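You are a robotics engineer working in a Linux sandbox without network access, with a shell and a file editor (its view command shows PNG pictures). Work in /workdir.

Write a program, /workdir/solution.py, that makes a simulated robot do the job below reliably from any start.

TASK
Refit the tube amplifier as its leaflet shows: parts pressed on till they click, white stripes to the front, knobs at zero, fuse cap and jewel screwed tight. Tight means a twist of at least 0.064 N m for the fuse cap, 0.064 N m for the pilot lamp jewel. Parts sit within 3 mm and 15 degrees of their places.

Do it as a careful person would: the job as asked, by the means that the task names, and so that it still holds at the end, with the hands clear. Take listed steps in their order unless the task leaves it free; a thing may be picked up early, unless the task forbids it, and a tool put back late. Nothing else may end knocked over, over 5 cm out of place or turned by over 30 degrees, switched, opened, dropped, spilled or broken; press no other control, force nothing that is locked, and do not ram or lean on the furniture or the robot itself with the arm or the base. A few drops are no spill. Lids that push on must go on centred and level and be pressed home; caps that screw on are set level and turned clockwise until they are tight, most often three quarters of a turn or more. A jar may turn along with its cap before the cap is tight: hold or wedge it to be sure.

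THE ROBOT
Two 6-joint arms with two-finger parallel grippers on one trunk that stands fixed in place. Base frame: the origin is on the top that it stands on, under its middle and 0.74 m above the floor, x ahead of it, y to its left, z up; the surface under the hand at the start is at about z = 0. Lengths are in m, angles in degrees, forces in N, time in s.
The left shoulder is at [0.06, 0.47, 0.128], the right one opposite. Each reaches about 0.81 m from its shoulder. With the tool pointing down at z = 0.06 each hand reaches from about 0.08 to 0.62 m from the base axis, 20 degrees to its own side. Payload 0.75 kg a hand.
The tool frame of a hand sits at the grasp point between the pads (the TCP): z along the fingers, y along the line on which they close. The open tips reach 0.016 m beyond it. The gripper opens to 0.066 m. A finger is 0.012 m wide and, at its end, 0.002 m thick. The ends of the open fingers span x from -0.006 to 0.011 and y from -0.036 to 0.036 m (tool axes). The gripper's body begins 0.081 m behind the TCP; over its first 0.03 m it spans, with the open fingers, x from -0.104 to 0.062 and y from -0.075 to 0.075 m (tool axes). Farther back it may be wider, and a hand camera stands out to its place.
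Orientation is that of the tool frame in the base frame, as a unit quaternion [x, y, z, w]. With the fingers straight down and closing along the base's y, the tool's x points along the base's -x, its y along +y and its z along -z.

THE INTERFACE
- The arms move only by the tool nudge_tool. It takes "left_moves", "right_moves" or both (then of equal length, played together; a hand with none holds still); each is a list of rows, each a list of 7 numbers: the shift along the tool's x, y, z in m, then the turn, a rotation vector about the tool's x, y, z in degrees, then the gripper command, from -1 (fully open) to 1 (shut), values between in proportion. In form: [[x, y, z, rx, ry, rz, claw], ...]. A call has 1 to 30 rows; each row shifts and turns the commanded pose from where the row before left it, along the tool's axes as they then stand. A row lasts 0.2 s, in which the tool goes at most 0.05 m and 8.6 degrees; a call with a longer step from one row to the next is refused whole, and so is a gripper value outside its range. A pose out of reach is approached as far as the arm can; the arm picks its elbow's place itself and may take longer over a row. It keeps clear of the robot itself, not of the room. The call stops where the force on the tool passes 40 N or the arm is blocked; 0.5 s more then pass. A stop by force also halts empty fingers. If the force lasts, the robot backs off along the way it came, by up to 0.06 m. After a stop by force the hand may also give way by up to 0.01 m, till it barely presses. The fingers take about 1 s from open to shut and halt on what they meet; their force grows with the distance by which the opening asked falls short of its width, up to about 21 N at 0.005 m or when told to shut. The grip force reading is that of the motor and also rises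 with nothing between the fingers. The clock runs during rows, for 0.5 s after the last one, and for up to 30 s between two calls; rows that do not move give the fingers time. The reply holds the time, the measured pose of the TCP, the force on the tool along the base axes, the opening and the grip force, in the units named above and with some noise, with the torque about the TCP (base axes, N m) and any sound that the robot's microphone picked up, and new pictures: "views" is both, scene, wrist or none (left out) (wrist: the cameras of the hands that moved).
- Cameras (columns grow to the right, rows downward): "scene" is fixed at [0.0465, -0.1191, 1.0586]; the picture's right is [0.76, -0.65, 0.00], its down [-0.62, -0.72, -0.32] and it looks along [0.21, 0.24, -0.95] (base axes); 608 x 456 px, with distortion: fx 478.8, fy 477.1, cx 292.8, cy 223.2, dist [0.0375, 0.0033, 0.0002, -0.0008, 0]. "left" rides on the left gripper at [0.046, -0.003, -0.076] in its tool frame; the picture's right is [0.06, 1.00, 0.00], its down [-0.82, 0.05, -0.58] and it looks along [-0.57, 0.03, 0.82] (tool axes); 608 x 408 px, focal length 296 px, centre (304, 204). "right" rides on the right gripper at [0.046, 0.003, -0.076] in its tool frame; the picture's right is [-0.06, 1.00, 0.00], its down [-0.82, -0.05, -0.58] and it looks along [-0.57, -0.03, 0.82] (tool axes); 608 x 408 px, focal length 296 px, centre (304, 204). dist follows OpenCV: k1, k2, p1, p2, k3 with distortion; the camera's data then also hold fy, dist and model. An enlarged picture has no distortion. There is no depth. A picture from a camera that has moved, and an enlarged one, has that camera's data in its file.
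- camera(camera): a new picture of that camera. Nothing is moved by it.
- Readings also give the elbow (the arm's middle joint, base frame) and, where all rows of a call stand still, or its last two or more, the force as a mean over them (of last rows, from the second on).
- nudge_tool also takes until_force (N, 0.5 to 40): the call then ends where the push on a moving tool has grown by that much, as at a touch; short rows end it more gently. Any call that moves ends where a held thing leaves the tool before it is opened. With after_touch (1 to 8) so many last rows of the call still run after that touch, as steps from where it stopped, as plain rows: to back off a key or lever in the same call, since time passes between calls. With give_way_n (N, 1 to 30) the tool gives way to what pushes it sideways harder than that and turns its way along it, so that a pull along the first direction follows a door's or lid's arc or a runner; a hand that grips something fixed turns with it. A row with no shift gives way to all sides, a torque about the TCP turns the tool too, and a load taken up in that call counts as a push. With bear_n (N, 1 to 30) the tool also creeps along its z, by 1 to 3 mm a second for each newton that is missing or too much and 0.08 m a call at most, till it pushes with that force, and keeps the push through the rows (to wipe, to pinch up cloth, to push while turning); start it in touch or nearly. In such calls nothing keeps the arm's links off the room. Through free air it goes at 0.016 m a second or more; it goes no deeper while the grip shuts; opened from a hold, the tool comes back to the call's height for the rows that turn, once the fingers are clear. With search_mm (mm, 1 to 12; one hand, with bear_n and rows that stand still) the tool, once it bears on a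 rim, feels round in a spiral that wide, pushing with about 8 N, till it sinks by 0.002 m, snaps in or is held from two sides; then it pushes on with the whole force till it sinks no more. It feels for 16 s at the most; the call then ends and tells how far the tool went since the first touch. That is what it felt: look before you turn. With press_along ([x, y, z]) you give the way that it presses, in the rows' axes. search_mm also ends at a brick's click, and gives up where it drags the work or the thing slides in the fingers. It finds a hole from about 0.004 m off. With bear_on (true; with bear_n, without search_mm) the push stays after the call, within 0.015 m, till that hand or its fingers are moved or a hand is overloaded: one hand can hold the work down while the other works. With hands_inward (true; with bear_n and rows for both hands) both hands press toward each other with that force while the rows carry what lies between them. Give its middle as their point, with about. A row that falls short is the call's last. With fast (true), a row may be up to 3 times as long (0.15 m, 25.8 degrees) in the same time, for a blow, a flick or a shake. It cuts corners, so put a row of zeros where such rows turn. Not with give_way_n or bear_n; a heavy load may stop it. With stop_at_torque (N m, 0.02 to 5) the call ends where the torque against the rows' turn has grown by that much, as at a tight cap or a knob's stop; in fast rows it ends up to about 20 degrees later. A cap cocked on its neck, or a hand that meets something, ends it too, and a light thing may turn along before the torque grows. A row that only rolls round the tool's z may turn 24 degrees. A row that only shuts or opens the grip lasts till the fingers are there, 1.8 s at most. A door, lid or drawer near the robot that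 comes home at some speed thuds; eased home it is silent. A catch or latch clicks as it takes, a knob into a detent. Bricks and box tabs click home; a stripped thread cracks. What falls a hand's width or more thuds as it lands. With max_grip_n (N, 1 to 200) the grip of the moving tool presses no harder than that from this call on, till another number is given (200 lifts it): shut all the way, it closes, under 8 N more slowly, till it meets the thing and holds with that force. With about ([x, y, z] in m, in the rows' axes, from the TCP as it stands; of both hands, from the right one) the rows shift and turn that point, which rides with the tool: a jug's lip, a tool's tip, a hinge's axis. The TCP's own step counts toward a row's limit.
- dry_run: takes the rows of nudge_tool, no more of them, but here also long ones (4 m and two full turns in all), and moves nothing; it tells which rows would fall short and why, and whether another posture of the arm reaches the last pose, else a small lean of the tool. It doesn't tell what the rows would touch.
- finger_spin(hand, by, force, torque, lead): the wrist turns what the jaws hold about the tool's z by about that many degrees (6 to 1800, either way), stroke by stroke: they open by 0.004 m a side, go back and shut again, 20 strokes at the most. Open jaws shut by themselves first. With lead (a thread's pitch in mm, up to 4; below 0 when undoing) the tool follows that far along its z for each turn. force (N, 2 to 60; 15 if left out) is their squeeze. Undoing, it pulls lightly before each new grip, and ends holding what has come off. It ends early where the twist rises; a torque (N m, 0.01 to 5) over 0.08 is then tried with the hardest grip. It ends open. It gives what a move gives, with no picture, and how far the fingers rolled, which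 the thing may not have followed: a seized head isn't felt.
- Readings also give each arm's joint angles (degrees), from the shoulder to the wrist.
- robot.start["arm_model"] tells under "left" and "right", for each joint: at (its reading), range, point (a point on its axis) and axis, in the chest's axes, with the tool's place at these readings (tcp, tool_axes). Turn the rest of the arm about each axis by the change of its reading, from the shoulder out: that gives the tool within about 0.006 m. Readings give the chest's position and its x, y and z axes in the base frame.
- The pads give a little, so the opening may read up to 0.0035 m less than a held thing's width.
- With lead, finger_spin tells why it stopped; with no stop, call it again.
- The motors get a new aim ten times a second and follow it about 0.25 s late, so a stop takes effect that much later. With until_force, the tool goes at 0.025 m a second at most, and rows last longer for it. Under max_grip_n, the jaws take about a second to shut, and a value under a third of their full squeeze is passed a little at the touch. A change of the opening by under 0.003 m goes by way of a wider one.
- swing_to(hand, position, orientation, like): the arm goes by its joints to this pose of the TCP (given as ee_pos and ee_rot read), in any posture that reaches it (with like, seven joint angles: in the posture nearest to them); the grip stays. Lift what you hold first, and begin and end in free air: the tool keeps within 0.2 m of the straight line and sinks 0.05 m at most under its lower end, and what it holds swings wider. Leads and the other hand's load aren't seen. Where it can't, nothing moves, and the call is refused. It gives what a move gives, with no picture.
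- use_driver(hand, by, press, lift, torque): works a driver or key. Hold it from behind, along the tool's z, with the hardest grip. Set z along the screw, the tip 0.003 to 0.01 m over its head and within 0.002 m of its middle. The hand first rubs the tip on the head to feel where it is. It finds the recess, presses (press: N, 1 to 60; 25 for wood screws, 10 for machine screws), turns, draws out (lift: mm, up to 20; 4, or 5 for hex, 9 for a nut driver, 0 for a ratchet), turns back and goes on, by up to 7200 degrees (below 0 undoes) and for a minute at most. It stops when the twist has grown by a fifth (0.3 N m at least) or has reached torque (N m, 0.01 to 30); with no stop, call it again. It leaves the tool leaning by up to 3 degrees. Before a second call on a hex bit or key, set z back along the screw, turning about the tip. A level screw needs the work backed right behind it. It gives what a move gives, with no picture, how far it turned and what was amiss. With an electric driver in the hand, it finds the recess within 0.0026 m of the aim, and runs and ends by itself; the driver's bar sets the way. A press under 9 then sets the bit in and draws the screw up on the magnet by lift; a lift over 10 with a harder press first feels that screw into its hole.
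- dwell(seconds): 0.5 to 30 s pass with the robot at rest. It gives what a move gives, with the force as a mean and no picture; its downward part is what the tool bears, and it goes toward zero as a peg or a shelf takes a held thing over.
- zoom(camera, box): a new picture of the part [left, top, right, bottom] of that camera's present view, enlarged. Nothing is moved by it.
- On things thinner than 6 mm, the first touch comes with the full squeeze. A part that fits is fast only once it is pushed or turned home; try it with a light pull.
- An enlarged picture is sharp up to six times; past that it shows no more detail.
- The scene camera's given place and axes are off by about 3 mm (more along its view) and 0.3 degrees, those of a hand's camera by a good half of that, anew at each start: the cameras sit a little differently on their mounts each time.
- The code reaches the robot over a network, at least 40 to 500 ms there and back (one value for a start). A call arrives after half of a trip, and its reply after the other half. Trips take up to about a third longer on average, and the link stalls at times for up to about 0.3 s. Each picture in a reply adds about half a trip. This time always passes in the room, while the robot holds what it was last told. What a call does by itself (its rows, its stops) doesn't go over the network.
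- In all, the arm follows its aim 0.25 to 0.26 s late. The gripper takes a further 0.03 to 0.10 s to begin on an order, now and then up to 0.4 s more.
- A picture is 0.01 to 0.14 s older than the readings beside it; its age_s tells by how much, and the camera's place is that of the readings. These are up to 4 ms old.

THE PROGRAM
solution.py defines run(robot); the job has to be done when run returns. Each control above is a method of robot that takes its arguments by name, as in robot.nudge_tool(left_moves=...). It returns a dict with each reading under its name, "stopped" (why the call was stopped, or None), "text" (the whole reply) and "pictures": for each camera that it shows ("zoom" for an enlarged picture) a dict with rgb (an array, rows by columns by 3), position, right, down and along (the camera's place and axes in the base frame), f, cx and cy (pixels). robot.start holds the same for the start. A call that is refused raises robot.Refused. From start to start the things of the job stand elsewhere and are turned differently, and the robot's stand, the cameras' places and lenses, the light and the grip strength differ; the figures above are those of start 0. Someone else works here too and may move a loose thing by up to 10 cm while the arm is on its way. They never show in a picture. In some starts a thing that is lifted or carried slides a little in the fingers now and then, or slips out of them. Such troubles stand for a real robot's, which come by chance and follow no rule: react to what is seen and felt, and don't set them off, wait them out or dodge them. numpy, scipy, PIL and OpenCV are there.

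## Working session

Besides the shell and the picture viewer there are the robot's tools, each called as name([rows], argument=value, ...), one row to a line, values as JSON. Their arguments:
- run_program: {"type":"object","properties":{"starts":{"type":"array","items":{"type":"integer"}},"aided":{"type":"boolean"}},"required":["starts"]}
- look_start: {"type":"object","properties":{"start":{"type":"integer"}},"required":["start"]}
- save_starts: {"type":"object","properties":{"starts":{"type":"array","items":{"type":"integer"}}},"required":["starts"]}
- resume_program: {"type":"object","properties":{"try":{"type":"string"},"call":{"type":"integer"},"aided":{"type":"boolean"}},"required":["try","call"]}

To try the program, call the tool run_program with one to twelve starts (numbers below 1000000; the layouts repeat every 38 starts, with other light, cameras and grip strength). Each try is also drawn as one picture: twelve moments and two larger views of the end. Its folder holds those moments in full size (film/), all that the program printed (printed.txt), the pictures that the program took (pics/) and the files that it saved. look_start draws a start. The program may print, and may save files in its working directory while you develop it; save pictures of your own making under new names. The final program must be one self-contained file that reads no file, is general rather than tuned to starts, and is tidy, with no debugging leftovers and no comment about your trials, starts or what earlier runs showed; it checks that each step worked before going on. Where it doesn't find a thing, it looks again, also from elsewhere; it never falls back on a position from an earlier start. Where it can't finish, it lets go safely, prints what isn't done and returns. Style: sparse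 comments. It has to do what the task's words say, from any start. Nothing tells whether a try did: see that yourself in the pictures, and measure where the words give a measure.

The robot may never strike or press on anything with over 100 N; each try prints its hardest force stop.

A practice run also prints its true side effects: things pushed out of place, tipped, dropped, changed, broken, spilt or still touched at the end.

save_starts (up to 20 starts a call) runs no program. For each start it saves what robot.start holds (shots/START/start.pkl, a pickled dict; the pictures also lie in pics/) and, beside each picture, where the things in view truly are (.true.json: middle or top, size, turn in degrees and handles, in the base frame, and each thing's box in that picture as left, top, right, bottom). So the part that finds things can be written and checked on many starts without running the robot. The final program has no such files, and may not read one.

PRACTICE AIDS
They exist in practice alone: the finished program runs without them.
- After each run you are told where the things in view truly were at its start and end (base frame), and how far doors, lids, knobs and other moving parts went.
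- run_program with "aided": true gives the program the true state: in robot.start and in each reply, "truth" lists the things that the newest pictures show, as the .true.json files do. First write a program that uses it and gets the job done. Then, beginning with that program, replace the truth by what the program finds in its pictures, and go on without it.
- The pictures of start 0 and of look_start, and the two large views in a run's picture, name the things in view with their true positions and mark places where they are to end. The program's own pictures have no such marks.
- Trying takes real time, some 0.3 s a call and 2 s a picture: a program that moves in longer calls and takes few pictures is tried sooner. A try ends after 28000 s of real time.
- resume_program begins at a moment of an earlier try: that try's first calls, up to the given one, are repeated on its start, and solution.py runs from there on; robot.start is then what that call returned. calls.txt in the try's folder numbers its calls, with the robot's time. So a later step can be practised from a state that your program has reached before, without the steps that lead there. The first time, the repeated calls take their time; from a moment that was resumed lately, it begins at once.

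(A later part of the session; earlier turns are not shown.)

```bash
cd /workdir && cat src/g_job.py
```

```text
# ---------------------------------------------------------------- the job

# Parts that go over another one: that part, and the height at which they meet their own socket.
COVERS = dict(shield=('preamp', .0167), jewel=('bulb', .010), cap=('fuse', .019))
SILENT = ('fuse', 'jewel', 'cap')
TRIES = 4
AROUND = np.stack(np.mgrid[-16:17, -16:17], -1) * .00025


class Stuck(Trouble):
    """A part does not go into its place."""


class Job:
    def __init__(self, robot):
        self.cell, self.bench = Cell(robot), Bench()
        self.arm, self.load, self.socket = None, None, None
        self.unheard = 0

    def survey(self):
        self.park()
        views = self.cell.survey()
        self.bench.chassis = self.cell.chassis
        dev_views(self, views)  #dev
        self.bench.take_stock(views, self.cell.closeup)
        dev_survey(self)  #dev

    def park(self, successor=None):
        if self.arm not in (None, successor):
            self.travel(self.arm.tool(PARKED))
        self.arm = successor

    def travel(self, T):
        """Go up, across at the lowest clear height, and down to this pose."""
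        arm, here, relief = self.arm, self.arm.tool(), self.bench.relief()
        points, routes = hand_points(round(arm.width, 3)), []
        if self.load is not None:
            points = np.r_[points, apply(self.load.grip, self.load.hull())]
        for z in np.arange(min(here[2, 3], T[2, 3]), .38, .02):
            up, down = (arm.column(P, max(z, P[2, 3])) for P in (here, T))
            if up is None or down is None:
                continue
            for fold in (0, .25, .5):
                via = (up[-1] + down[-1]) / 2 + fold * np.array([0, -1, 1, 0, 0, 0])
                n = int(np.abs((up[-1] - down[-1]) * [3, 3, 2, 1, 1, .6]).max() / .2 + 5 * fold) + 2
                across = np.r_[np.linspace(up[-1], via, n), np.linspace(via, down[-1], n)]
                risk = max(relief.danger(apply(arm.tool(q), points) - .012 * UP) for q in across)
                routes.append((risk + z + .1 * fold, up[1:] + up[-1:] * 2 + [via, down[-1]], down[::-1]))
                if risk == 0:
                    break
            if min(route[0] for route in routes) < z + .02:
                break
        if not routes:
            raise Trouble('out of reach')
        cost, over, down = min(routes, key=lambda route: route[0])
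        for path in (over, down[:1], down[:1]):
            arm.follow(path, rest=2)
            miss = norm((arm.tool() - arm.tool(down[0]))[:3, 3])
            log('travel cost %.2f miss %.0f' % (cost, miss * 1000)) if cost > .5 or miss > .012 else 0  #dev
            if miss < .006:
                break
        if norm(down[0] - down[-1]) > .001:
            arm.follow(down[1:], .025, 2)

    def closeup(self, part, P):
        return self.arm.zoom(apply(P, part.hull(.005)), .3)

    @staticmethod
    def over(part, H):
        """The pose at H in a part's frame, raised till the fingers are clear of it."""
        T = part.pose @ H
        return moved(T, UP * (apply(part.pose, part.hull())[:, 2].max() + .018 - apply(T, finger(0, 1))[:, 2].min()))

    def examine(self, part, H):
        """Look at a part from just over it, with the hand at H in its frame, and correct its pose."""
        kind, shape, lowest = part.kind, part.shape, 0
        if part.hole:
            shape, lowest = RACKED.get(kind, shape), RACK[2] - part.pose[2, 3] - .001
        if part.lying:
            H = pose(part.pose[:3, :3].T @ swing(part.pose[:3, :3] @ H[:3, 2], -UP) @ part.pose[:3, :3] @ H[:3, :3], UP * part.shape.height / 2)
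        for _ in range(3):
            self.travel(self.over(part, H))
            view = self.closeup(part, part.pose)
            P, score = fit([view], shape.plain, part.pose, part.freedom(.005, .005 if part.pose[2, 3] > DECK - .005 else .0012), lowest)
            if kind in ('knob', 'capacitor') and not part.lying:
                angle, clear = find_mark([view], kind, P)
                P = P @ pose(rz(angle * (clear > .15)))
                if shape.lines:
                    P, score = fit([view], shape, P, [*SLIDE * .0012, about(UP, UP, .03)])
            log('examine', kind, gap(P, part.pose)[2:] * MM[2:], 'score %.2f' % score)  #dev
            keep('ex_' + kind, view, P=P, P0=part.pose, kind=kind)  #dev
            if score < .33:
                break
            shift, part.pose = norm((P - part.pose)[:2, 3]), P
            if shift < .007:
                return
        self.bench.mistaken.append(part)
        raise Trouble(f'the {kind} is not where it was seen')

    def take(self, move):
        """Pick up the part of this move; tells whether the move still holds."""
        self.park(move.arm)
        arm, part, before = move.arm, move.part, move.part.pose
        arm.grip(move.opening, max_grip_n=200)
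        self.examine(part, move.hold)
        change = gap(part.pose, before)
        if norm(change[3:5]) > .008 or norm(change[:3]) > rad(12):
            return False
        if part.lying:
            self.travel(self.over(part, move.hold))
        arm.reach(moved(self.over(part, move.hold), -UP * .008), np.zeros(3), .0022, .008)
        self.grasp(part, move.hold, move.opening)
        if part.hole:
            self.bench.emptied.append(part.hole)
        arm.lift(.02 if part.hole or part.pose[2, 3] > DECK - .005 else .008)
        part.hole = None
        return True

    def grasp(self, part, H, opening):
        arm, spec = self.arm, part.spec
        arm.grip(opening) if abs(arm.width - opening) > .003 else None
        arm.reach(above_bench(part.pose @ H), np.zeros(3), .001, .008)
        arm.grip(0, max_grip_n=200)
        log('grip', part.kind, 'w %.1f' % (arm.width * 1000), gap(arm.tool(), part.pose @ H) * MM)  #dev
        if not max(spec.width - .007, .003) < arm.width < spec.width + .002:
            arm.grip(opening)
            raise Trouble(f'the {part.kind} was missed')
        G = inv(arm.tool()) @ part.pose
        part.grip, part.width, part.place = moved(G, [0, -apply(G, UP * spec.hold)[1], 0]), arm.width, None
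        self.load = part

    def holding(self):
        return self.load is not None and self.arm.width > .6 * self.load.width

    def held_view(self):
        view = self.closeup(self.load, self.arm.tool() @ self.load.grip)
        view.T, view.open[:] = self.arm.eye(), 1
        return view

    def refit(self, views):
        """Correct the held part's pose in the hand; it may have slid."""
        part, G = self.load, self.load.grip
        if not self.holding():
            raise Trouble(f'the {part.kind} has slipped out')
        axis, middle, fits = G[:3, 2], G[:3, 2] * part.spec.hold, []
        for slide, tilt in ((.0012, .03), (.005, .12)):
            axes = [*SLIDE * [[slide], [.0007], [slide]], about([0, 1, 0], middle, tilt), about([1, 0, 0], middle, .0005 / part.shape.height)]
            fits.append(fit(views, part.shape, G, axes + [about(axis, axis, .04)] * bool(part.shape.lines)))
        G, score = fits[fits[1][1] > fits[0][1] + .05]
        if part.kind == 'capacitor' and self.socket is not None:
            angle, clear = find_mark(views, part.kind, G)
            G = G @ pose(rz(angle * (clear > .4)))
        log('refit', gap(G, part.grip) * MM, 'wide %.2f score %.2f' % (fits[1][1], score))  #dev
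        for v in views[-1:]: keep('held_' + part.kind, v, P=G, P0=part.grip, kind=part.kind)  #dev
        if score > .28:
            part.grip = G

    def foot(self):
        return apply(self.arm.tool(), self.load.grip[:3, 3])

    def release(self, P, place=None, room=.009):
        arm, part = self.arm, self.load
        arm.relax()
        log('rest', gap(arm.tool() @ part.grip, self.socket) * MM) if place is not None else 0  #dev
        arm.grip(part.spec.width + room, max_grip_n=200)
        part.pose, part.place, part.grip, self.load, self.socket = P, place, None, None, None

    def set_down(self, P):
        """Stand the held part on the bench."""
        arm, part = self.arm, self.load
        self.travel(moved(P @ inv(part.grip), UP * .03))
        self.refit([self.held_view()])
        self.hover(P, .005, .001)
        short = arm.lower(part.grip[:3, 3], -.0035)
        log('set down short %.1f' % (short * 1000))  #dev
        self.release(pose(P[:3, :3], [*self.foot()[:2], 0]), room=.012)

    def set_aside(self):
        """Stand the held part on whichever clear spot suits the hand."""
        relief, H, points, options = self.bench.relief(), inv(self.load.grip), hand_points(.05), []
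        for P in (spot @ pose(rz(spin)) for spot in spare_spots(self.bench) for spin in SPINS):
            q = self.arm.joints(P @ H)
            if q is not None and self.arm.joints(moved(P @ H, UP * .05)) is not None:
                options.append((strain(q) + relief.danger(apply(P @ H, points)), P))
        if not options:
            raise Trouble('there is nowhere to put it')
        self.set_down(min(options, key=lambda option: option[0])[1])

    def seen(self, seat):
        """How far a seated pose, as this hand now sees it, lies from where it is reckoned: in a list of one or none."""
        offset = self.cell.offset(self.arm)
        log('pnp', None if offset is None else (apply(offset, seat[:3, 3]) - seat[:3, 3]) * 1000)  #dev
        return [] if offset is None else [gap(offset @ seat, seat)]

    def present(self, seat):
        """Hold the part just over its socket; gives its seated pose as this hand sees it."""
        arm, part = self.arm, self.load
        views, offsets = [], []
        for above in part.spec.rim - part.spec.seat + np.array([.04, .014]):
            T = moved(seat @ inv(part.grip), UP * above)
            if views:
                arm.rise(T, .012, 2)
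            else:
                self.travel(T)
            offsets += self.seen(seat)
            views.append(self.held_view())
            self.socket = seat
            self.refit(views)
        self.socket = shifted(seat, np.mean(offsets, 0)) if offsets else seat
        return self.socket

    def hover(self, S, above, within=.0004):
        """Bring the held part in line with a pose, so far over it."""
        part = self.load
        self.arm.reach(moved(S @ inv(part.grip), UP * above), part.grip[:3, 3], within)
        log('hover', gap(self.arm.tool() @ part.grip, moved(S, UP * above)) * MM)  #dev

    def plunges(self, S, rim, depth, count=14):
        """Try the likeliest spots round the socket in turn; yields how far the foot has sunk under the rim."""
        arm, part, lip = self.arm, self.load, rim - self.load.spec.seat
        square = (AROUND ** 2).sum(-1)
        odds = np.exp(-square / .0008 ** 2) + .06 * np.exp(-square / .0024 ** 2)
        for n in range(count):
            spot = AROUND.reshape(-1, 2)[cv2.GaussianBlur(odds, (0, 0), 3).argmax()]
            spin = (0, 1, -1)[n % 3] * rad(7) * (n > 5 and part.kind in ('power', 'rectifier'))
            self.hover(moved(S @ pose(rz(spin)), [*spot, 0]), lip + .0028)
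            arm.lower(part.grip[:3, 3], S[2, 3] + lip - depth)
            reached = self.foot() - S[:3, 3]
            log('plunge %d aim' % n, spot * 1000, 'at', reached[:2] * 1000, 'depth %.1f' % ((lip - reached[2]) * 1000))  #dev
            yield lip - reached[2]
            odds *= 1 - .85 * np.exp(-(norm(AROUND - reached[:2], axis=-1) / .0011) ** 4)
            arm.relax()
            arm.lift(S[2, 3] + lip + .009 - self.foot()[2], .004, 2)
            self.refit([self.held_view()])
        raise Stuck(f'the {part.kind} does not go in')

    def loosened(self):
        """How many of the fitted parts have not clicked home, or have popped out again."""
        sounds = sum((arm.sounds for arm in self.cell.arms), [])
        fitted = sum(p.place is not None and p.kind not in SILENT for p in self.bench.parts)
        return fitted - sounds.count('snap') + sounds.count('pop') - self.unheard

    def press(self, tip, height, since, forces=(5, 10, 15, 20, 24)):
        """Press down to this height, harder and harder, till there is a click after the first so many sounds."""
        for force in (0, *forces):
            if 'snap' in self.arm.sounds[since:]:
                break
            self.arm.lower(tip, np.inf if force else height - .001, force)
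            above = apply(self.arm.tool(), tip)[2] - height
            log('press %d' % force, '%.1f' % (above * 1000), self.arm.sounds[since:])  #dev
            if above > .006 and force >= 10:
                break
        return 'snap' in self.arm.sounds[since:]

    def tap(self, part, S, R, since):
        """Press a part home with the fingertips; gives how far it stays above its seat if there is no click."""
        arm, top = self.arm, apply(S, UP * part.shape.height)
        tip = np.array([.0025 + .006 * np.clip(-20 * R[2, 0], -1, 1), 0, .016])
        arm.lift(top[2] + .022 - apply(arm.tool(), tip)[2], .008)
        arm.grip(.018 if part.kind == 'shield' else .002)
        arm.reach(pose(R, top + .02 * UP - R @ tip), tip, .001)
        short = arm.lower(tip, top[2] + .007)
        log('tap short %.1f' % (short * 1000))  #dev
        clicked = short < .004 and self.press(tip, top[2], since, (5, 10, 15))
        rest = max(apply(arm.tool(), tip)[2] - top[2], 0)
        arm.relax()
        arm.lift(.01)
        return None if clicked else rest

    def mend(self):
        """Press home again what has been knocked loose, trying first what was nearest to the hand."""
        if self.loosened() > 0 and self.arm is not None and self.arm.knock is not None:
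            points = apply(self.arm.knock, np.r_[hand_points(.03), UP * np.arange(0, .07, .01)[:, None]])
            fitted = [p for p in self.bench.parts if p.place is not None and p.kind not in SILENT]
            bare = [p for p in fitted if p is max(self.bench.seated(p.kind, p.place), key=lambda other: other.middle[2])]
            for part in sorted(bare, key=lambda p: p.distance(points))[:3]:
                if self.loosened() > 0:
                    arm, T = pressing(self.bench, self.cell.arms, part)
                    log('NOTE mend', part.kind, part.place, '%.1f' % (part.distance(points) * 1000))  #dev
                    self.park(arm)
                    self.travel(moved(T, UP * .03))
                    self.tap(part, shifted(part.pose, sum(self.seen(part.pose), np.zeros(6))), T[:3, :3], len(arm.sounds))
        if self.loosened() > 0:
            print('not done: a part that came loose has not clicked home again')
            self.unheard += self.loosened()

    def plug(self, seat, k):
        arm, S, part = self.arm, self.present(seat), self.load
        since = len(arm.sounds)
        for depth in self.plunges(S, part.spec.rim, .0055):
            if (depth > .0022 or 'snap' in arm.sounds[since:]) and self.press(part.grip[:3, 3], S[2, 3], since):
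                H = inv(part.grip)
                self.release(seat, k)
                return self.check_pointer(part, H) if part.kind == 'knob' else None

    def check_pointer(self, part, H):
        self.arm.rise(self.over(part, H), .02, 2)
        view = self.closeup(part, part.pose)
        P, score = fit([view], part.shape.plain, part.pose, part.freedom(.001, .002))
        angle, clear = find_mark([view], 'knob', P)
        if score > .33 and clear > .15 and abs(wrap(angle)) > rad(11):
            part.pose, part.place = P @ pose(rz(angle)), None
            log('NOTE pointer off by %.0f' % deg(wrap(angle)))  #dev

    def drop_in(self, seat, k):
        """Start the fuse in its bore and let it slide home."""
        arm, S, part = self.arm, self.present(seat), self.load
        for depth in self.plunges(S, part.spec.rim, .005, 24):
            if depth > .002 and arm.lower(part.grip[:3, 3], self.foot()[2] - .006) < .004:
                short = arm.lower(part.grip[:3, 3], S[2, 3] + .005)
                log('fuse short %.1f' % (short * 1000))  #dev
                if short < .005:
                    return self.release(seat, k)

    def slide_over(self, seat):
        """Lower the held part over the one in its socket, to just short of its own."""
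        spec, neck = self.load.spec, COVERS[self.load.kind][1]
        S = self.present(seat)
        for height in np.linspace(spec.rim, neck, round((spec.rim - neck) / .011), False):
            self.hover(S, height + .003 - spec.seat, .0007)
        return S, neck

    def all_fast(self):
        if self.loosened() > 0:
            raise Trouble('a part has come loose')

    def sleeve(self, seat, k):
        """Let the shield slide onto its skirt, then press it home."""
        arm, part = self.arm, self.load
        S, neck = self.slide_over(seat)
        for _ in range(5):
            self.hover(S, neck + .003 - part.spec.seat)
            self.all_fast()
            H, since = inv(part.grip), len(arm.sounds)
            self.release(seat, k)
            rest = self.tap(part, S, arm.tool()[:3, :3], since)
            if rest is None:
                return
            part.pose, part.place = moved(S, UP * rest), None
            self.grasp(part, H, part.spec.width + .009)
            self.socket = S
            arm.lift(neck + .008 - part.spec.seat - rest, .004, 2)
            self.refit([self.held_view()])
        raise Stuck('the shield does not go on')

    def roll_range(self, seat):
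        """Middle and half width of the rolls at which the open hand stays clear of the fitted parts."""
        part, angles = self.load, rad(np.arange(-60, 61, 1.5))
        others = [p for p in self.bench.parts if p.place is not None and p.spec.places != part.spec.places]
        poses = [seat @ pose(rz(a)) @ inv(part.grip) for a in angles]
        room = np.array([min([.01] + [p.distance(apply(T, hand_points(.03))) for p in others]) * (self.arm.joints(T) is not None) for T in poses])
        runs, _ = label(room > min(.0065, room.max() - .0035))
        run = angles[runs == np.bincount(runs, (runs > 0) * (1.2 - np.abs(angles))).argmax()]
        return run.mean(), np.clip(np.ptp(run) / 2, rad(6), rad(40))

    def wind(self, middle, half, most):
        """Turn a cap stroke by stroke about this pose of the hand, till it is tight; gives how far it went."""
        arm, spec, way = self.arm, self.load.spec, np.sign(most)
        axis, turned, stroke, firm = np.array([.002, 0, spec.depth]), 0, half, way < 0
        while turned < abs(most):
            if turned or firm:
                T = moved(middle, -UP * np.clip(turned * .0002 * way, 0, .004)) @ pose(rz(-way * half))
                arm.grip(spec.width + .007, rotvec(arm.tool()[:3, :3].T @ T[:3, :3])[2])
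                if norm((apply(arm.tool(), axis) - apply(T, axis)) * [1.3, 1.3, 1]) > .002:
                    arm.align(T, axis, .001)
                stroke = 2 * half
            before = arm.q[5]
            if firm and way > 0:
                whole = arm.grip(0, min(stroke, rad(25)), 1.5, max_grip_n=200, stop_at_torque=.1)
                log('tighten %.1f' % deg(abs(arm.q[5] - before)), whole, 'after %.0f' % deg(turned), arm.reply[arm.side + '_torque'][2])  #dev
                if not whole:
                    break
            else:
                whole = arm.grip(0, way * stroke, 12, **(dict(max_grip_n=200) if firm else dict(max_grip_n=10, stop_at_torque=.08)))
            turned, firm = turned + abs(arm.q[5] - before) + 1e-3, not whole
            log('stroke %.0f' % deg(turned), whole, gap(arm.tool(), middle)[3:] * 1000, 'w %.1f' % (arm.width * 1000), arm.reply[arm.side + '_torque'][2], 't%.0f' % arm.reply['t'])  #dev
            if not whole:
                arm.relax()
        return turned

    def screw(self, seat, k):
        arm, part, spec = self.arm, self.load, self.load.spec
        spin, half = self.roll_range(seat)
        log('roll range %.0f %.0f' % (deg(spin), deg(half)))  #dev
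        S, neck = self.slide_over(seat @ pose(rz(spin)))
        depths, failures = [], 0
        for depth in self.plunges(S, neck, .008):
            depths.append(depth)
            self.all_fast()
            if depth > (.0012 if part.kind == 'jewel' else .0022) or len(depths) > 3 and depth > max(depths) - .0006:
                T = arm.tool()
                middle = pose(swing(T[:3, 2], -UP) @ T[:3, :3], [*S[:2, 3], T[2, 3]]) @ pose(p=[-.002, 0, 0])
                turned = self.wind(middle, half, rad(1700))
                if rad(800) < turned < rad(1700):
                    return self.release(seat, k)
                log('NOTE not tight after %.0f' % deg(turned))  #dev
                if turned < rad(1700):
                    self.wind(middle, half, -turned - rad(120))
                part.pose = moved(S, UP * (neck - .003 - spec.seat))
                self.grasp(part, inv(part.pose) @ middle, spec.width + .007)
                failures += 1
                if failures == 3:
                    raise Stuck(f'the {part.kind} does not take its thread')

    def clear_hand(self):
        """After trouble, leave the hand empty; tells whether every part's place is still known."""
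        arm, part, socket = self.arm, self.load, self.socket
        if arm is not None:
            arm.relax()
        if part is None:
            return False
        above = np.inf if socket is None else self.foot()[2] - DECK - part.spec.rim
        self.socket = None
        if self.holding():
            if above < .01:
                arm.lift(.012 - above, .004)
            self.set_aside()
            return self.loosened() > 0
        part.grip = self.load = None
        if above < .012:
            neck = COVERS[part.kind][1] if part.kind in COVERS else part.spec.rim
            part.pose = moved(socket, UP * (neck - part.spec.seat) / 2)
            return True
        self.bench.parts.remove(part)
        return False

    def fit_part(self, kind, k):
        """Bring a part to its place k; gives the last trouble if that fails."""
        mount = dict(fuse=self.drop_in, shield=self.sleeve, jewel=self.screw, cap=self.screw).get(kind, self.plug)
        troubles, upset = [], False
        for _ in range(20):
            try:
                if upset and not self.clear_hand() and len(troubles) < TRIES:
                    self.survey()
                upset = False
                self.mend()
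                if any(p.kind == kind for p in self.bench.seated(kind, k)):
                    return None
                if len(troubles) >= TRIES:
                    break
                if not self.bench.loose(kind):
                    raise Trouble(f'no {kind} is seen')
                move = plan(self.bench, self.cell.arms, self.bench.loose(kind), k, 2 * max(len(troubles) - 1, 0))
                lying = move.part.lying
                log('=====', kind, k, move.arm.side, 'cost %.1f pitch %.0f' % (move.cost, dev_pitch(move.hold)), move.part.pose[:3, 3], 'stage' if move.place is None else '', 'lying' * lying, 't %.0f' % max(a.reply['t'] for a in self.cell.arms))  #dev
                if not self.take(move):
                    continue
                if move.place is not None:
                    mount(move.goal, k)
                    dev_check(self, move.part)  #dev
                    continue
                self.set_down(move.goal)
                if lying and kind in ('power', 'rectifier'):
                    self.survey()
            except Trouble as trouble:
                log('TROUBLE', trouble)  #dev
                dev_trouble(self)  #dev
                troubles.append(trouble)
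                upset = True
        return troubles[-1] if troubles else Trouble('it does not stay as it should')


def run(robot):
    job = Job(robot)
    job.survey()
    for kind, spec in KINDS.items():
        for k in range(len(spec.places)):
            if not dev_wanted(job, kind, k): continue  #dev
            try:  #dev
                trouble = f'the {COVERS[kind][0]} is not in' if kind in COVERS and not job.bench.seated(kind, k) else job.fit_part(kind, k)
                if trouble:
                    print(f'not done: {kind} {k + 1}: {trouble}')
            except Exception:  #dev
                import traceback; log(traceback.format_exc()); print('crash', kind, k); return  #dev
    dev_end(job)  #dev
    job.park()
```

```bash
cd /workdir && cat src/a_geom.py src/b_shape.py src/b_sight.py
```

```text
import re
from collections import namedtuple
from functools import lru_cache

import cv2
import numpy as np
from scipy.ndimage import binary_dilation, label, median_filter
from scipy.spatial.transform import Rotation as Rot

inv, norm, rad, deg = np.linalg.inv, np.linalg.norm, np.radians, np.degrees
UP = np.array([0., 0, 1])


def rx(a):
    c, s = np.cos(a), np.sin(a)
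    return np.array([[1, 0, 0], [0, c, -s], [0, s, c]])


def ry(a):
    c, s = np.cos(a), np.sin(a)
    return np.array([[c, 0, s], [0, 1, 0], [-s, 0, c]])


def rz(a):
    c, s = np.cos(a), np.sin(a)
    return np.array([[c, -s, 0], [s, c, 0], [0, 0, 1]])


def turn(v):
    return cv2.Rodrigues(np.array(v, float))[0]


def rotvec(R):
    v = np.array([R[2, 1] - R[1, 2], R[0, 2] - R[2, 0], R[1, 0] - R[0, 1]]) / 2
    s, c = norm(v), (np.trace(R) - 1) / 2
    if c < -.9:
        return Rot.from_matrix(R).as_rotvec()
    return v * np.arctan2(s, c) / s if s > 1e-12 else v


def swing(a, b):
    """The least turn that takes direction a to b."""
    axis = np.cross(a, b)
    return turn(axis * np.arctan2(norm(axis), a @ b) / (norm(axis) + 1e-12))


def pose(R=np.eye(3), p=(0, 0, 0)):
    T = np.eye(4)
    T[:3, :3], T[:3, 3] = R, p
    return T


def shifted(T, x):
    return pose(turn(x[:3]) @ T[:3, :3], T[:3, 3] + x[3:])


def moved(T, d):
    return pose(T[:3, :3], T[:3, 3] + d)


def about(axis, point, angle):
    """The twist that turns a pose about a point, given from its origin."""
    return angle * np.r_[axis, np.cross(point, axis)]


def gap(A, B):
    return np.r_[rotvec(A[:3, :3] @ B[:3, :3].T), A[:3, 3] - B[:3, 3]]


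def apply(T, X):
    return np.asarray(X) @ T[:3, :3].T + T[:3, 3]


def unit(v):
    return v / norm(v, axis=-1, keepdims=True)


def wrap(a):
    return (a + np.pi) % (2 * np.pi) - np.pi


def first(tries):
    return next((t for t in tries if t is not None), None)


def jacobian(f, x, h=1e-6):
    r = f(x)
    return r, np.stack([(f(x + h * e) - r) / h for e in np.eye(len(x))], 1)


def downward(yaw=0., pitch=0.):
    """Tool pointing down; a positive pitch swings the fingers away from the camera's side."""
    return rz(yaw) @ ry(np.pi - pitch)


# ---------------------------------------------------------------- arm geometry

LIMITS = rad([[-175, -104, 24, -118, 12, -175], [175, 70, 178, 118, 126, 175]])
UPPER, FORE, HAND = np.array([.0596, 0, .3]), .3, .1998


def shoulder(sign):
    return np.array([.06, -.47 * sign, .128])


def chain(sign, q):
    """Tool pose, elbow, wrist and the joint axes."""
    A = rz(sign * q[0]) @ ry(q[1])
    B = A @ ry(q[2])
    C = B @ rz(sign * q[3]) @ ry(q[4])
    elbow = shoulder(sign) + A @ UPPER
    wrist = elbow + FORE * B[:, 2]
    axes = np.array([sign * UP, A[:, 1], A[:, 1], sign * B[:, 2], C[:, 1], sign * C[:, 2]])
    return pose(C @ rz(sign * q[5]), wrist + HAND * C[:, 2]), elbow, wrist, axes


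def solve(sign, T):
    """Joint angles for a tool pose, or None."""
    w = T[:3, 3] - HAND * T[:3, 2] - shoulder(sign)
    waist, upper, bend = np.arctan2(w[1], w[0]), norm(UPPER), np.arctan2(UPPER[0], UPPER[2])
    c = (w @ w - upper ** 2 - FORE ** 2) / (2 * upper * FORE)
    if abs(c) > .995:
        return None
    e = np.arccos(c)
    lift = np.arctan2(norm(w[:2]), w[2]) - np.arctan2(FORE * np.sin(e), upper + FORE * c) - bend
    M = (rz(waist) @ ry(lift + e + bend)).T @ T[:3, :3]
    return np.array([sign * waist, lift, e + bend, sign * np.arctan2(M[1, 2], M[0, 2]),
                     np.arccos(np.clip(M[2, 2], -1, 1)), sign * np.arctan2(M[2, 1], -M[2, 0])])


def weight_torque(sign, q):
    T, elbow, wrist, axes = chain(sign, q)
    base = shoulder(sign)
    hand = .7 * apply(T, [-.01, 0, -.12])
    fore = .35 * (elbow + wrist)
    upper = .8 * (.3 * base + .7 * elbow)
    lever = np.array([0 * base, hand + fore + upper - 2.2 * base, hand + fore - 1.4 * elbow] + [hand - .7 * wrist] * 3)
    return 9.8 * (lever[:, 0] * axes[:, 1] - lever[:, 1] * axes[:, 0])


# ---------------------------------------------------------------- shapes of the parts

# Colours as logarithms of the ratio to the bench's red, green and blue.
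TINTS = dict(bench=(0, 0, 0), glass=(-.1, -.06, .04), steel=(-.12, -.1, -.04), lid=(-.05, .2, .55), hole=(-1.5, -1.3, -1.),
             dot=(-.7, -.45, -.05), black=(-1.5, -1.4, -1.2), sheen=(-1.1, -.85, -.45), cream=(.25, .42, .55),
             shade=(-.15, -.05, 0), skirt=(-.15, -.05, 0), red=(0, -1.6, -1.1), brass=(-.1, -.3, -1.), gold=(0, -.05, -.6),
             brown=(-.75, -1.3, -1.5), mica=(-.2, 0, .25), chrome=(-.8, -.6, -.3), plate=(-1., -.85, -.55),
             label=(.05, .15, .25), neck=(-.55, -.8, -.75), dusk=(-.9, -.8, -.6), rack=(-.35, -.55, -.55), rim=(-.5, -.9, -.95), stem=(-1.1, -.95, -.7))


class Shape:
    """A solid of revolution, from profiles that run upward: radius and height (mm), tint of the face that ends there."""

    def __init__(self, *profiles, lines=()):
        faces = [(a[0], a[1], b[0], b[1] + .01 * (a[1] == b[1]), b[2]) for p in profiles for a, b in zip(p, p[1:])]
        self.profiles, self.lines = profiles, lines
        self.faces = np.array([f[:4] for f in faces], float)
        self.names = np.array([f[4] for f in faces] + ['bench'])
        self.tints = np.array([TINTS[n] for n in self.names], np.float32)
        self.rings = np.array([a[:2] for p in profiles for a in p if a[0] > .5 and p[-1][2] != 'plate'], float)
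        self.height, self.radius = self.rings[:, 1].max() / 1000, self.rings[:, 0].max() / 1000
        self.cache, self.plain = {}, Shape(*profiles) if lines else self

    def cast(self, eye, rays):
        """The face that each ray shows (-1 for none) and the distance to the first opaque one."""
        r0, h0, r1, h1 = self.faces.T
        k, d = (r1 - r0) / (h1 - h0), rays[:, :, None]
        r = r0 + k * (eye[2] - h0)
        a = d[:, 0] ** 2 + d[:, 1] ** 2 - (k * d[:, 2]) ** 2
        b = eye[0] * d[:, 0] + eye[1] * d[:, 1] - r * k * d[:, 2]
        square = b * b - a * (eye[0] ** 2 + eye[1] ** 2 - r * r)
        t = (np.array([-1, 1])[:, None, None] * np.sqrt(np.abs(square)) - b) / a
        s = (eye[2] + t * d[:, 2] - h0) / (h1 - h0)
        t = np.where((square > 0) & (s >= 0) & (s <= 1), t, np.inf).min(0)
        ranked = t + 1e4 * (self.names[:-1] == 'glass')
        return np.where(np.isfinite(t.min(1)), ranked.argmin(1), -1), ranked.min(1)

    def edges(self, eye, spacing):
        """Points on the edges seen from an eye at [x, 0, z]: places, normals, faces on either side."""
        key = (round(eye[0] * 500), round(eye[2] * 500), round(spacing * 1e4))
        if key not in self.cache:
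            eye, spacing = np.array([2. * key[0] + .01, 0, 2 * key[1]]), key[2] / 10
            X, D = [], []
            for r, h in self.rings:
                n = max(8, int(6.3 * r / spacing))
                a = (np.arange(n) + .5) * 2 * np.pi / n
                X.append(np.c_[r * np.cos(a), r * np.sin(a), h + 0 * a])
                D.append(np.c_[-np.sin(a), np.cos(a), 0 * a])
            for (r0, h0, r1, h1), name in zip(self.faces, self.names):
                c = (r0 + (r1 - r0) / (h1 - h0) * (eye[2] - h0)) / eye[0]
                if abs(c) < 1 and name != 'plate':
                    n = max(1, int(np.hypot(r1 - r0, h1 - h0) * np.hypot(eye[0], 30) / norm(eye) / spacing))
                    for s in np.sqrt(1 - c * c) * np.array([-1, 1]):
                        a, b = np.array([r0 * c, r0 * s, h0]), np.array([r1 * c, r1 * s, h1])
                        X.append(a + (b - a) * ((np.arange(n) + .5) / n)[:, None])
                        D.append(np.tile(b - a, (n, 1)))
            X, D = np.concatenate(X), np.concatenate(D)
            N = unit(np.cross(X - eye, D))
            (a, near), (b, far) = (self.cast(eye, unit(X + e * N - eye)) for e in (-.03, .03))
            depth = norm(X - eye, axis=1)
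            seen = (np.minimum(near, far) > depth - 2) & (self.names[a] != self.names[b])
            self.cache[key] = X[seen] / 1000, N[seen], a[seen], b[seen]
        return self.cache[key]


FLUTES = [(r * np.cos(rad(7.5 * k)), r * np.sin(rad(7.5 * k))) for k, r in enumerate([9.65, 9.65, 10.5, 10.5] * 12)][1:]
POINTER = [(10.6, -.95), (.5, -.95), (.5, .95), (10.6, .95), (10.6, -.95)]
PEG = [(0, 0), (4, 0, 'black'), (4, 14, 'black')]
SHAPES = dict(
    power=Shape(PEG + [(16.15, 14, 'brown'), (16.15, 33.3, 'brown'), (14.7, 33.3, 'rim'), (0, 33.3, 'neck')],
                [(7, 42), (7, 79.5, 'plate')], [(0, 80.5), (12.05, 80.5, 'mica')],
                [(11.5, 89.4), (8.3, 95.5, 'chrome'), (0, 98, 'chrome')],
                [(14.7, 33.3), (14.7, 91.5, 'glass'), (12.2, 96.7, 'glass'), (6, 100, 'glass'), (0, 101, 'glass')]),
    rectifier=Shape(PEG + [(16.15, 14, 'black'), (16.15, 33, 'black'), (14.5, 33, 'sheen'), (0, 33, 'dusk')],
                    [(6, 42), (6, 70, 'plate')], [(0, 71), (12.05, 71, 'mica')],
                    [(11.5, 80), (8.4, 86, 'chrome'), (0, 88.5, 'chrome')],
                    [(14.5, 33), (19, 54, 'glass'), (14.3, 73, 'glass'), (13, 85, 'glass'), (7, 91, 'glass'), (0, 92, 'glass')]),
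    capacitor=Shape(PEG + [(16, 14, 'black'), (16, 22, 'black'), (17.4, 22, 'steel'), (17.4, 74.5, 'steel'),
                           (15.9, 76, 'steel'), (6, 76, 'lid'), (0, 76, 'dot')]),
    preamp=Shape([(0, 16), (9.65, 16, 'mica')], [(6.5, 18), (6.5, 34.4, 'plate')], [(0, 35.4), (9.65, 35.4, 'mica')],
                 [(9.45, 42.2), (7, 47.7, 'chrome'), (0, 50.5, 'chrome')],
                 [(9.7, 7), (10.9, 9, 'glass'), (10.9, 45.5, 'glass'), (7, 51, 'glass'), (1.3, 53, 'glass'), (1.1, 57, 'glass')]),
    shield=Shape([(14.05, 0), (14.05, 63.3, 'steel'), (4.95, 63.3, 'lid'), (0, 63.3, 'hole')]),
    bulb=Shape([(4, 0), (4.55, .8, 'brass'), (4.55, 10, 'brass'), (1.25, 10, 'gold'), (.6, 18.3, 'stem'), (0, 18.3, 'stem')],
               [(6.2, 10), (6.2, 23, 'glass'), (4, 26.6, 'glass'), (0, 28, 'glass')]),
    fuse=Shape([(3.2, 0), (3.2, 6, 'steel'), (0, 6, 'dot')], [(3.2, 26), (3.2, 31.5, 'steel'), (2.65, 32, 'steel'), (0, 32, 'lid')],
               [(2.85, 6), (2.85, 26, 'glass')]),
    jewel=Shape([(11.6, 0), (11.6, 4, 'steel'), (11.9, 15.8, 'steel'), (10.4, 15.8, 'mica'), (10.4, 22.4, 'red'),
                 (7.6, 27.6, 'red'), (3.8, 29.6, 'red'), (0, 30, 'red')]),
    cap=Shape([(11.2, 0), (11.2, 8.8, 'black'), (11.75, 8.8, 'black'), (11.75, 27.5, 'black'), (0, 27.5, 'sheen')]),
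    knob=Shape([(11.5, 0), (11.5, 3, 'shade'), (10.3, 4.4, 'skirt'), (10.25, 19.1, 'shade'), (0, 19.1, 'cream')], lines=(FLUTES, POINTER)))
RACKED = dict(fuse=Shape([(0, 16), (3.7, 16, 'hole')], *SHAPES['fuse'].profiles[1:]),
              preamp=Shape([(0, 7), (7, 7, 'dusk')], *SHAPES['preamp'].profiles))


def facing(P, view):
    eye = apply(inv(P), view.T[:3, 3])
    return P @ pose(rz(np.arctan2(eye[1], eye[0]))), np.array([norm(eye[:2]), 0, eye[2]])


class Outline:
    """The edges that a part at a pose should show in a close view."""
    WIDTHS = .0012, .0008, .0004, .0003, .0003

    def __init__(self, view, shape, P, width, lowest):
        F, eye = facing(P, view)
        X, N, a, b = shape.edges(eye, min(1.5 * width, shape.radius / 3.5))
        clear = np.isin(shape.names, ('bench', 'glass'))
        self.step = shape.tints[b] - shape.tints[a]
        weight = np.where(clear[a] & clear[b], .2, np.clip(norm(self.step, axis=1), .4, 1)) * (X[:, 2] >= lowest)
        self.X, N, self.weight = self.details(shape, P, eye, X[:, 2], apply(F, X), N @ F[:3, :3].T, weight)
        self.view, self.U = view, view.project(self.X)
        self.normal = unit(view.project(self.X + 1e-4 * N) - self.U)
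        self.scale = view.K[0, 0] / norm(self.X.mean(0) - view.T[:3, 3])
        self.width = max(width * self.scale, 1.)
        self.weight *= view.shows(self.U)

    def details(self, shape, P, eye, heights, X, N, weight):
        weight = np.where(weight > 0, np.maximum(weight, .6), 0)
        if not shape.lines or eye[2] < 2 * shape.height:
            return X, N, weight
        ends = np.array([(a, b) for line in shape.lines for a, b in zip(line, line[1:])]) / 1000
        ends = apply(P, np.dstack([ends, np.full(ends.shape[:2], shape.height)]))
        ends = np.repeat(ends, 1 + (norm(ends[:, 1] - ends[:, 0], axis=1) / .0015).astype(int), 0)
        along = ends[:, 1] - ends[:, 0]
        on_top, low = ends[:, 0] + along * (.2 + np.arange(len(ends)) * .37 % .6)[:, None], heights < .0035
        normals = unit(np.cross(on_top - apply(P, eye[2] * UP), along))
        return np.r_[X[low], on_top], np.r_[N[low], normals], np.r_[weight[low], np.ones(len(ends))]

    def motion(self, P, axes):
        """Pixels that each point moves for each of these twists about the pose."""
        arm = self.X - P[:3, 3]
        return np.stack([(self.view.project(self.X + 1e-4 * (np.cross(a[:3], arm) + a[3:])) - self.U) / 1e-4 for a in axes], -1)

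    def score(self, shifts):
        field = self.view.crests(round(2 * np.log2(max(.00015 * self.scale, .9))), round(self.width) / 2)
        seen, (x, y) = lookup(field, self.U + shifts), self.normal.T
        return np.minimum(seen[..., 0] * (x * x - y * y) + seen[..., 1] * (2 * x * y), 1) @ self.weight


class Silhouette(Outline):
    """The steps in colour that a part on the bench should show in a distant view."""
    WIDTHS = .0024, .0012, .0006, .0006

    def details(self, shape, P, eye, heights, X, N, weight):
        return X, N, weight * self.step.any(1)

    def score(self, shifts):
        U, n = self.U + shifts, self.normal * self.width
        seen = self.view.sample(U + n, .6 * self.width) - self.view.sample(U - n, .6 * self.width)
        size, blind = np.sqrt((seen * seen).sum(-1)), norm(self.step, axis=1) < .3
        return (np.where(blind, size, (seen * unit(self.step + 1e-6)).sum(-1)) / (size + .18) - .35 * blind) @ self.weight


def fit(views, shape, P, axes, lowest=0., Edges=Outline):
    """Move a pose along these twists (each as long as its doubt) until the part's edges meet the pictures'."""
    axes, x, rng = np.array(axes, float), np.zeros(len(axes)), np.random.default_rng(0)
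    widths = [w for w in Edges.WIDTHS if w <= max(shape.radius / 3.5, .0008)]
    for level, width in enumerate(widths):
        Q, last = shifted(P, x @ axes), level == len(widths) - 1
        outlines = [Edges(v, shape, Q, width, lowest) for v in views]
        total = sum(o.weight.sum() for o in outlines)
        if total < 3:
            return P, 0.
        moves = [o.motion(Q, axes) for o in outlines]
        J = np.concatenate([np.einsum('nik,ni->nk', m, o.normal) * np.sqrt(o.weight / total)[:, None] / o.width
                            for m, o in zip(moves, outlines)])
        values, basis = np.linalg.eigh(J.T @ J)
        step = np.minimum((.2 if last else .5) / np.sqrt(np.abs(values) + 1e-9), .6)
        count = int(min(np.prod(3.5 / step if level == 0 else step * 0 + 6), 4000 if level == 0 else 1200))
        draws = rng.normal(size=(count, len(x))) * (.85 if level == 0 else 1.4 * step) * (np.arange(count) > 0)[:, None] @ basis.T
        score = np.concatenate([sum(o.score((d @ m.reshape(-1, len(x)).T).reshape(len(d), -1, 2)) for m, o in zip(moves, outlines))
                                for d in np.array_split(draws, count // 500 + 1)]) / total
        rank = score - .012 * ((draws + x) ** 2).sum(1)
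        near = np.exp((rank - rank.max()) / .008)
        x = x + (near @ draws / near.sum() if level > 1 else draws[rank.argmax()])
    return shifted(P, x @ axes), float(score[rank.argmax()])


# Radius and height (mm) of the ends of a part's stripe, its width, and whether it is lighter or darker (0: either).
MARKS = dict(power=((16.2, 17), (16.2, 31), 3, 1), rectifier=((16.2, 17), (16.2, 31), 3, 1),
             capacitor=((7.5, 76), (14.5, 76), 3.2, 0), knob=((3.5, 19.1), (9, 19.1), 1.6, -1))


def find_mark(views, kind, P):
    """The angle of the stripe or pointer in the part's frame, and how clear that is."""
    low, high, width, polarity = MARKS[kind]
    angles, total = rad(np.arange(360)), np.zeros(360)
    out, (r, h) = np.c_[np.cos(angles), np.sin(angles), 0 * angles], np.linspace(low, high, 12).T / 1000
    X, across = r[:, None, None] * out + h[:, None, None] * UP, np.cross(UP, out) * width / 1000
    for view in views:
        eye = apply(inv(P), view.T[:3, 3])
        size = width / 1000 * view.K[0, 0] / norm(eye - X.mean((0, 1)))
        strips = lambda blur, *offsets: np.array([view.sample(view.project(apply(P, X + k * across)), blur * size) for k in offsets])
        if polarity:
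            left, middle, right = strips(.25, -1.1, 0, 1.1).mean(-1) * polarity
            ridge = np.percentile(np.clip(middle - np.maximum(left, right), 0, None), 35, axis=0)
        else:
            steps = norm(np.diff(strips(.05, -1.1, -.72, -.28, .28, .72, 1.1).reshape(6, 3, 4, 360, 3).mean(2), axis=0), axis=-1)
            ridge = .6 * np.log1p(steps[[1, 3]] / (.02 + steps[[0, 4]] + steps[2])).mean((0, 1))
        if low[0] == high[0]:
            ridge *= np.clip((unit(eye[:2] - r[0] * out[:, :2]) * out[:, :2]).sum(1) * 5 - .5, 0, 1)
        total += ridge * (view.shows(view.project(apply(P, X))).mean(0) > .65)
    best = total.argmax()
    off = wrap(angles - angles[best])
    weight = (np.abs(off) < rad(14)) * np.maximum(total - (total[best] + np.median(total)) / 2, 1e-9)
    return angles[best] + weight @ off / weight.sum(), total[best] - total[np.abs(off) > rad(25)].max()
```

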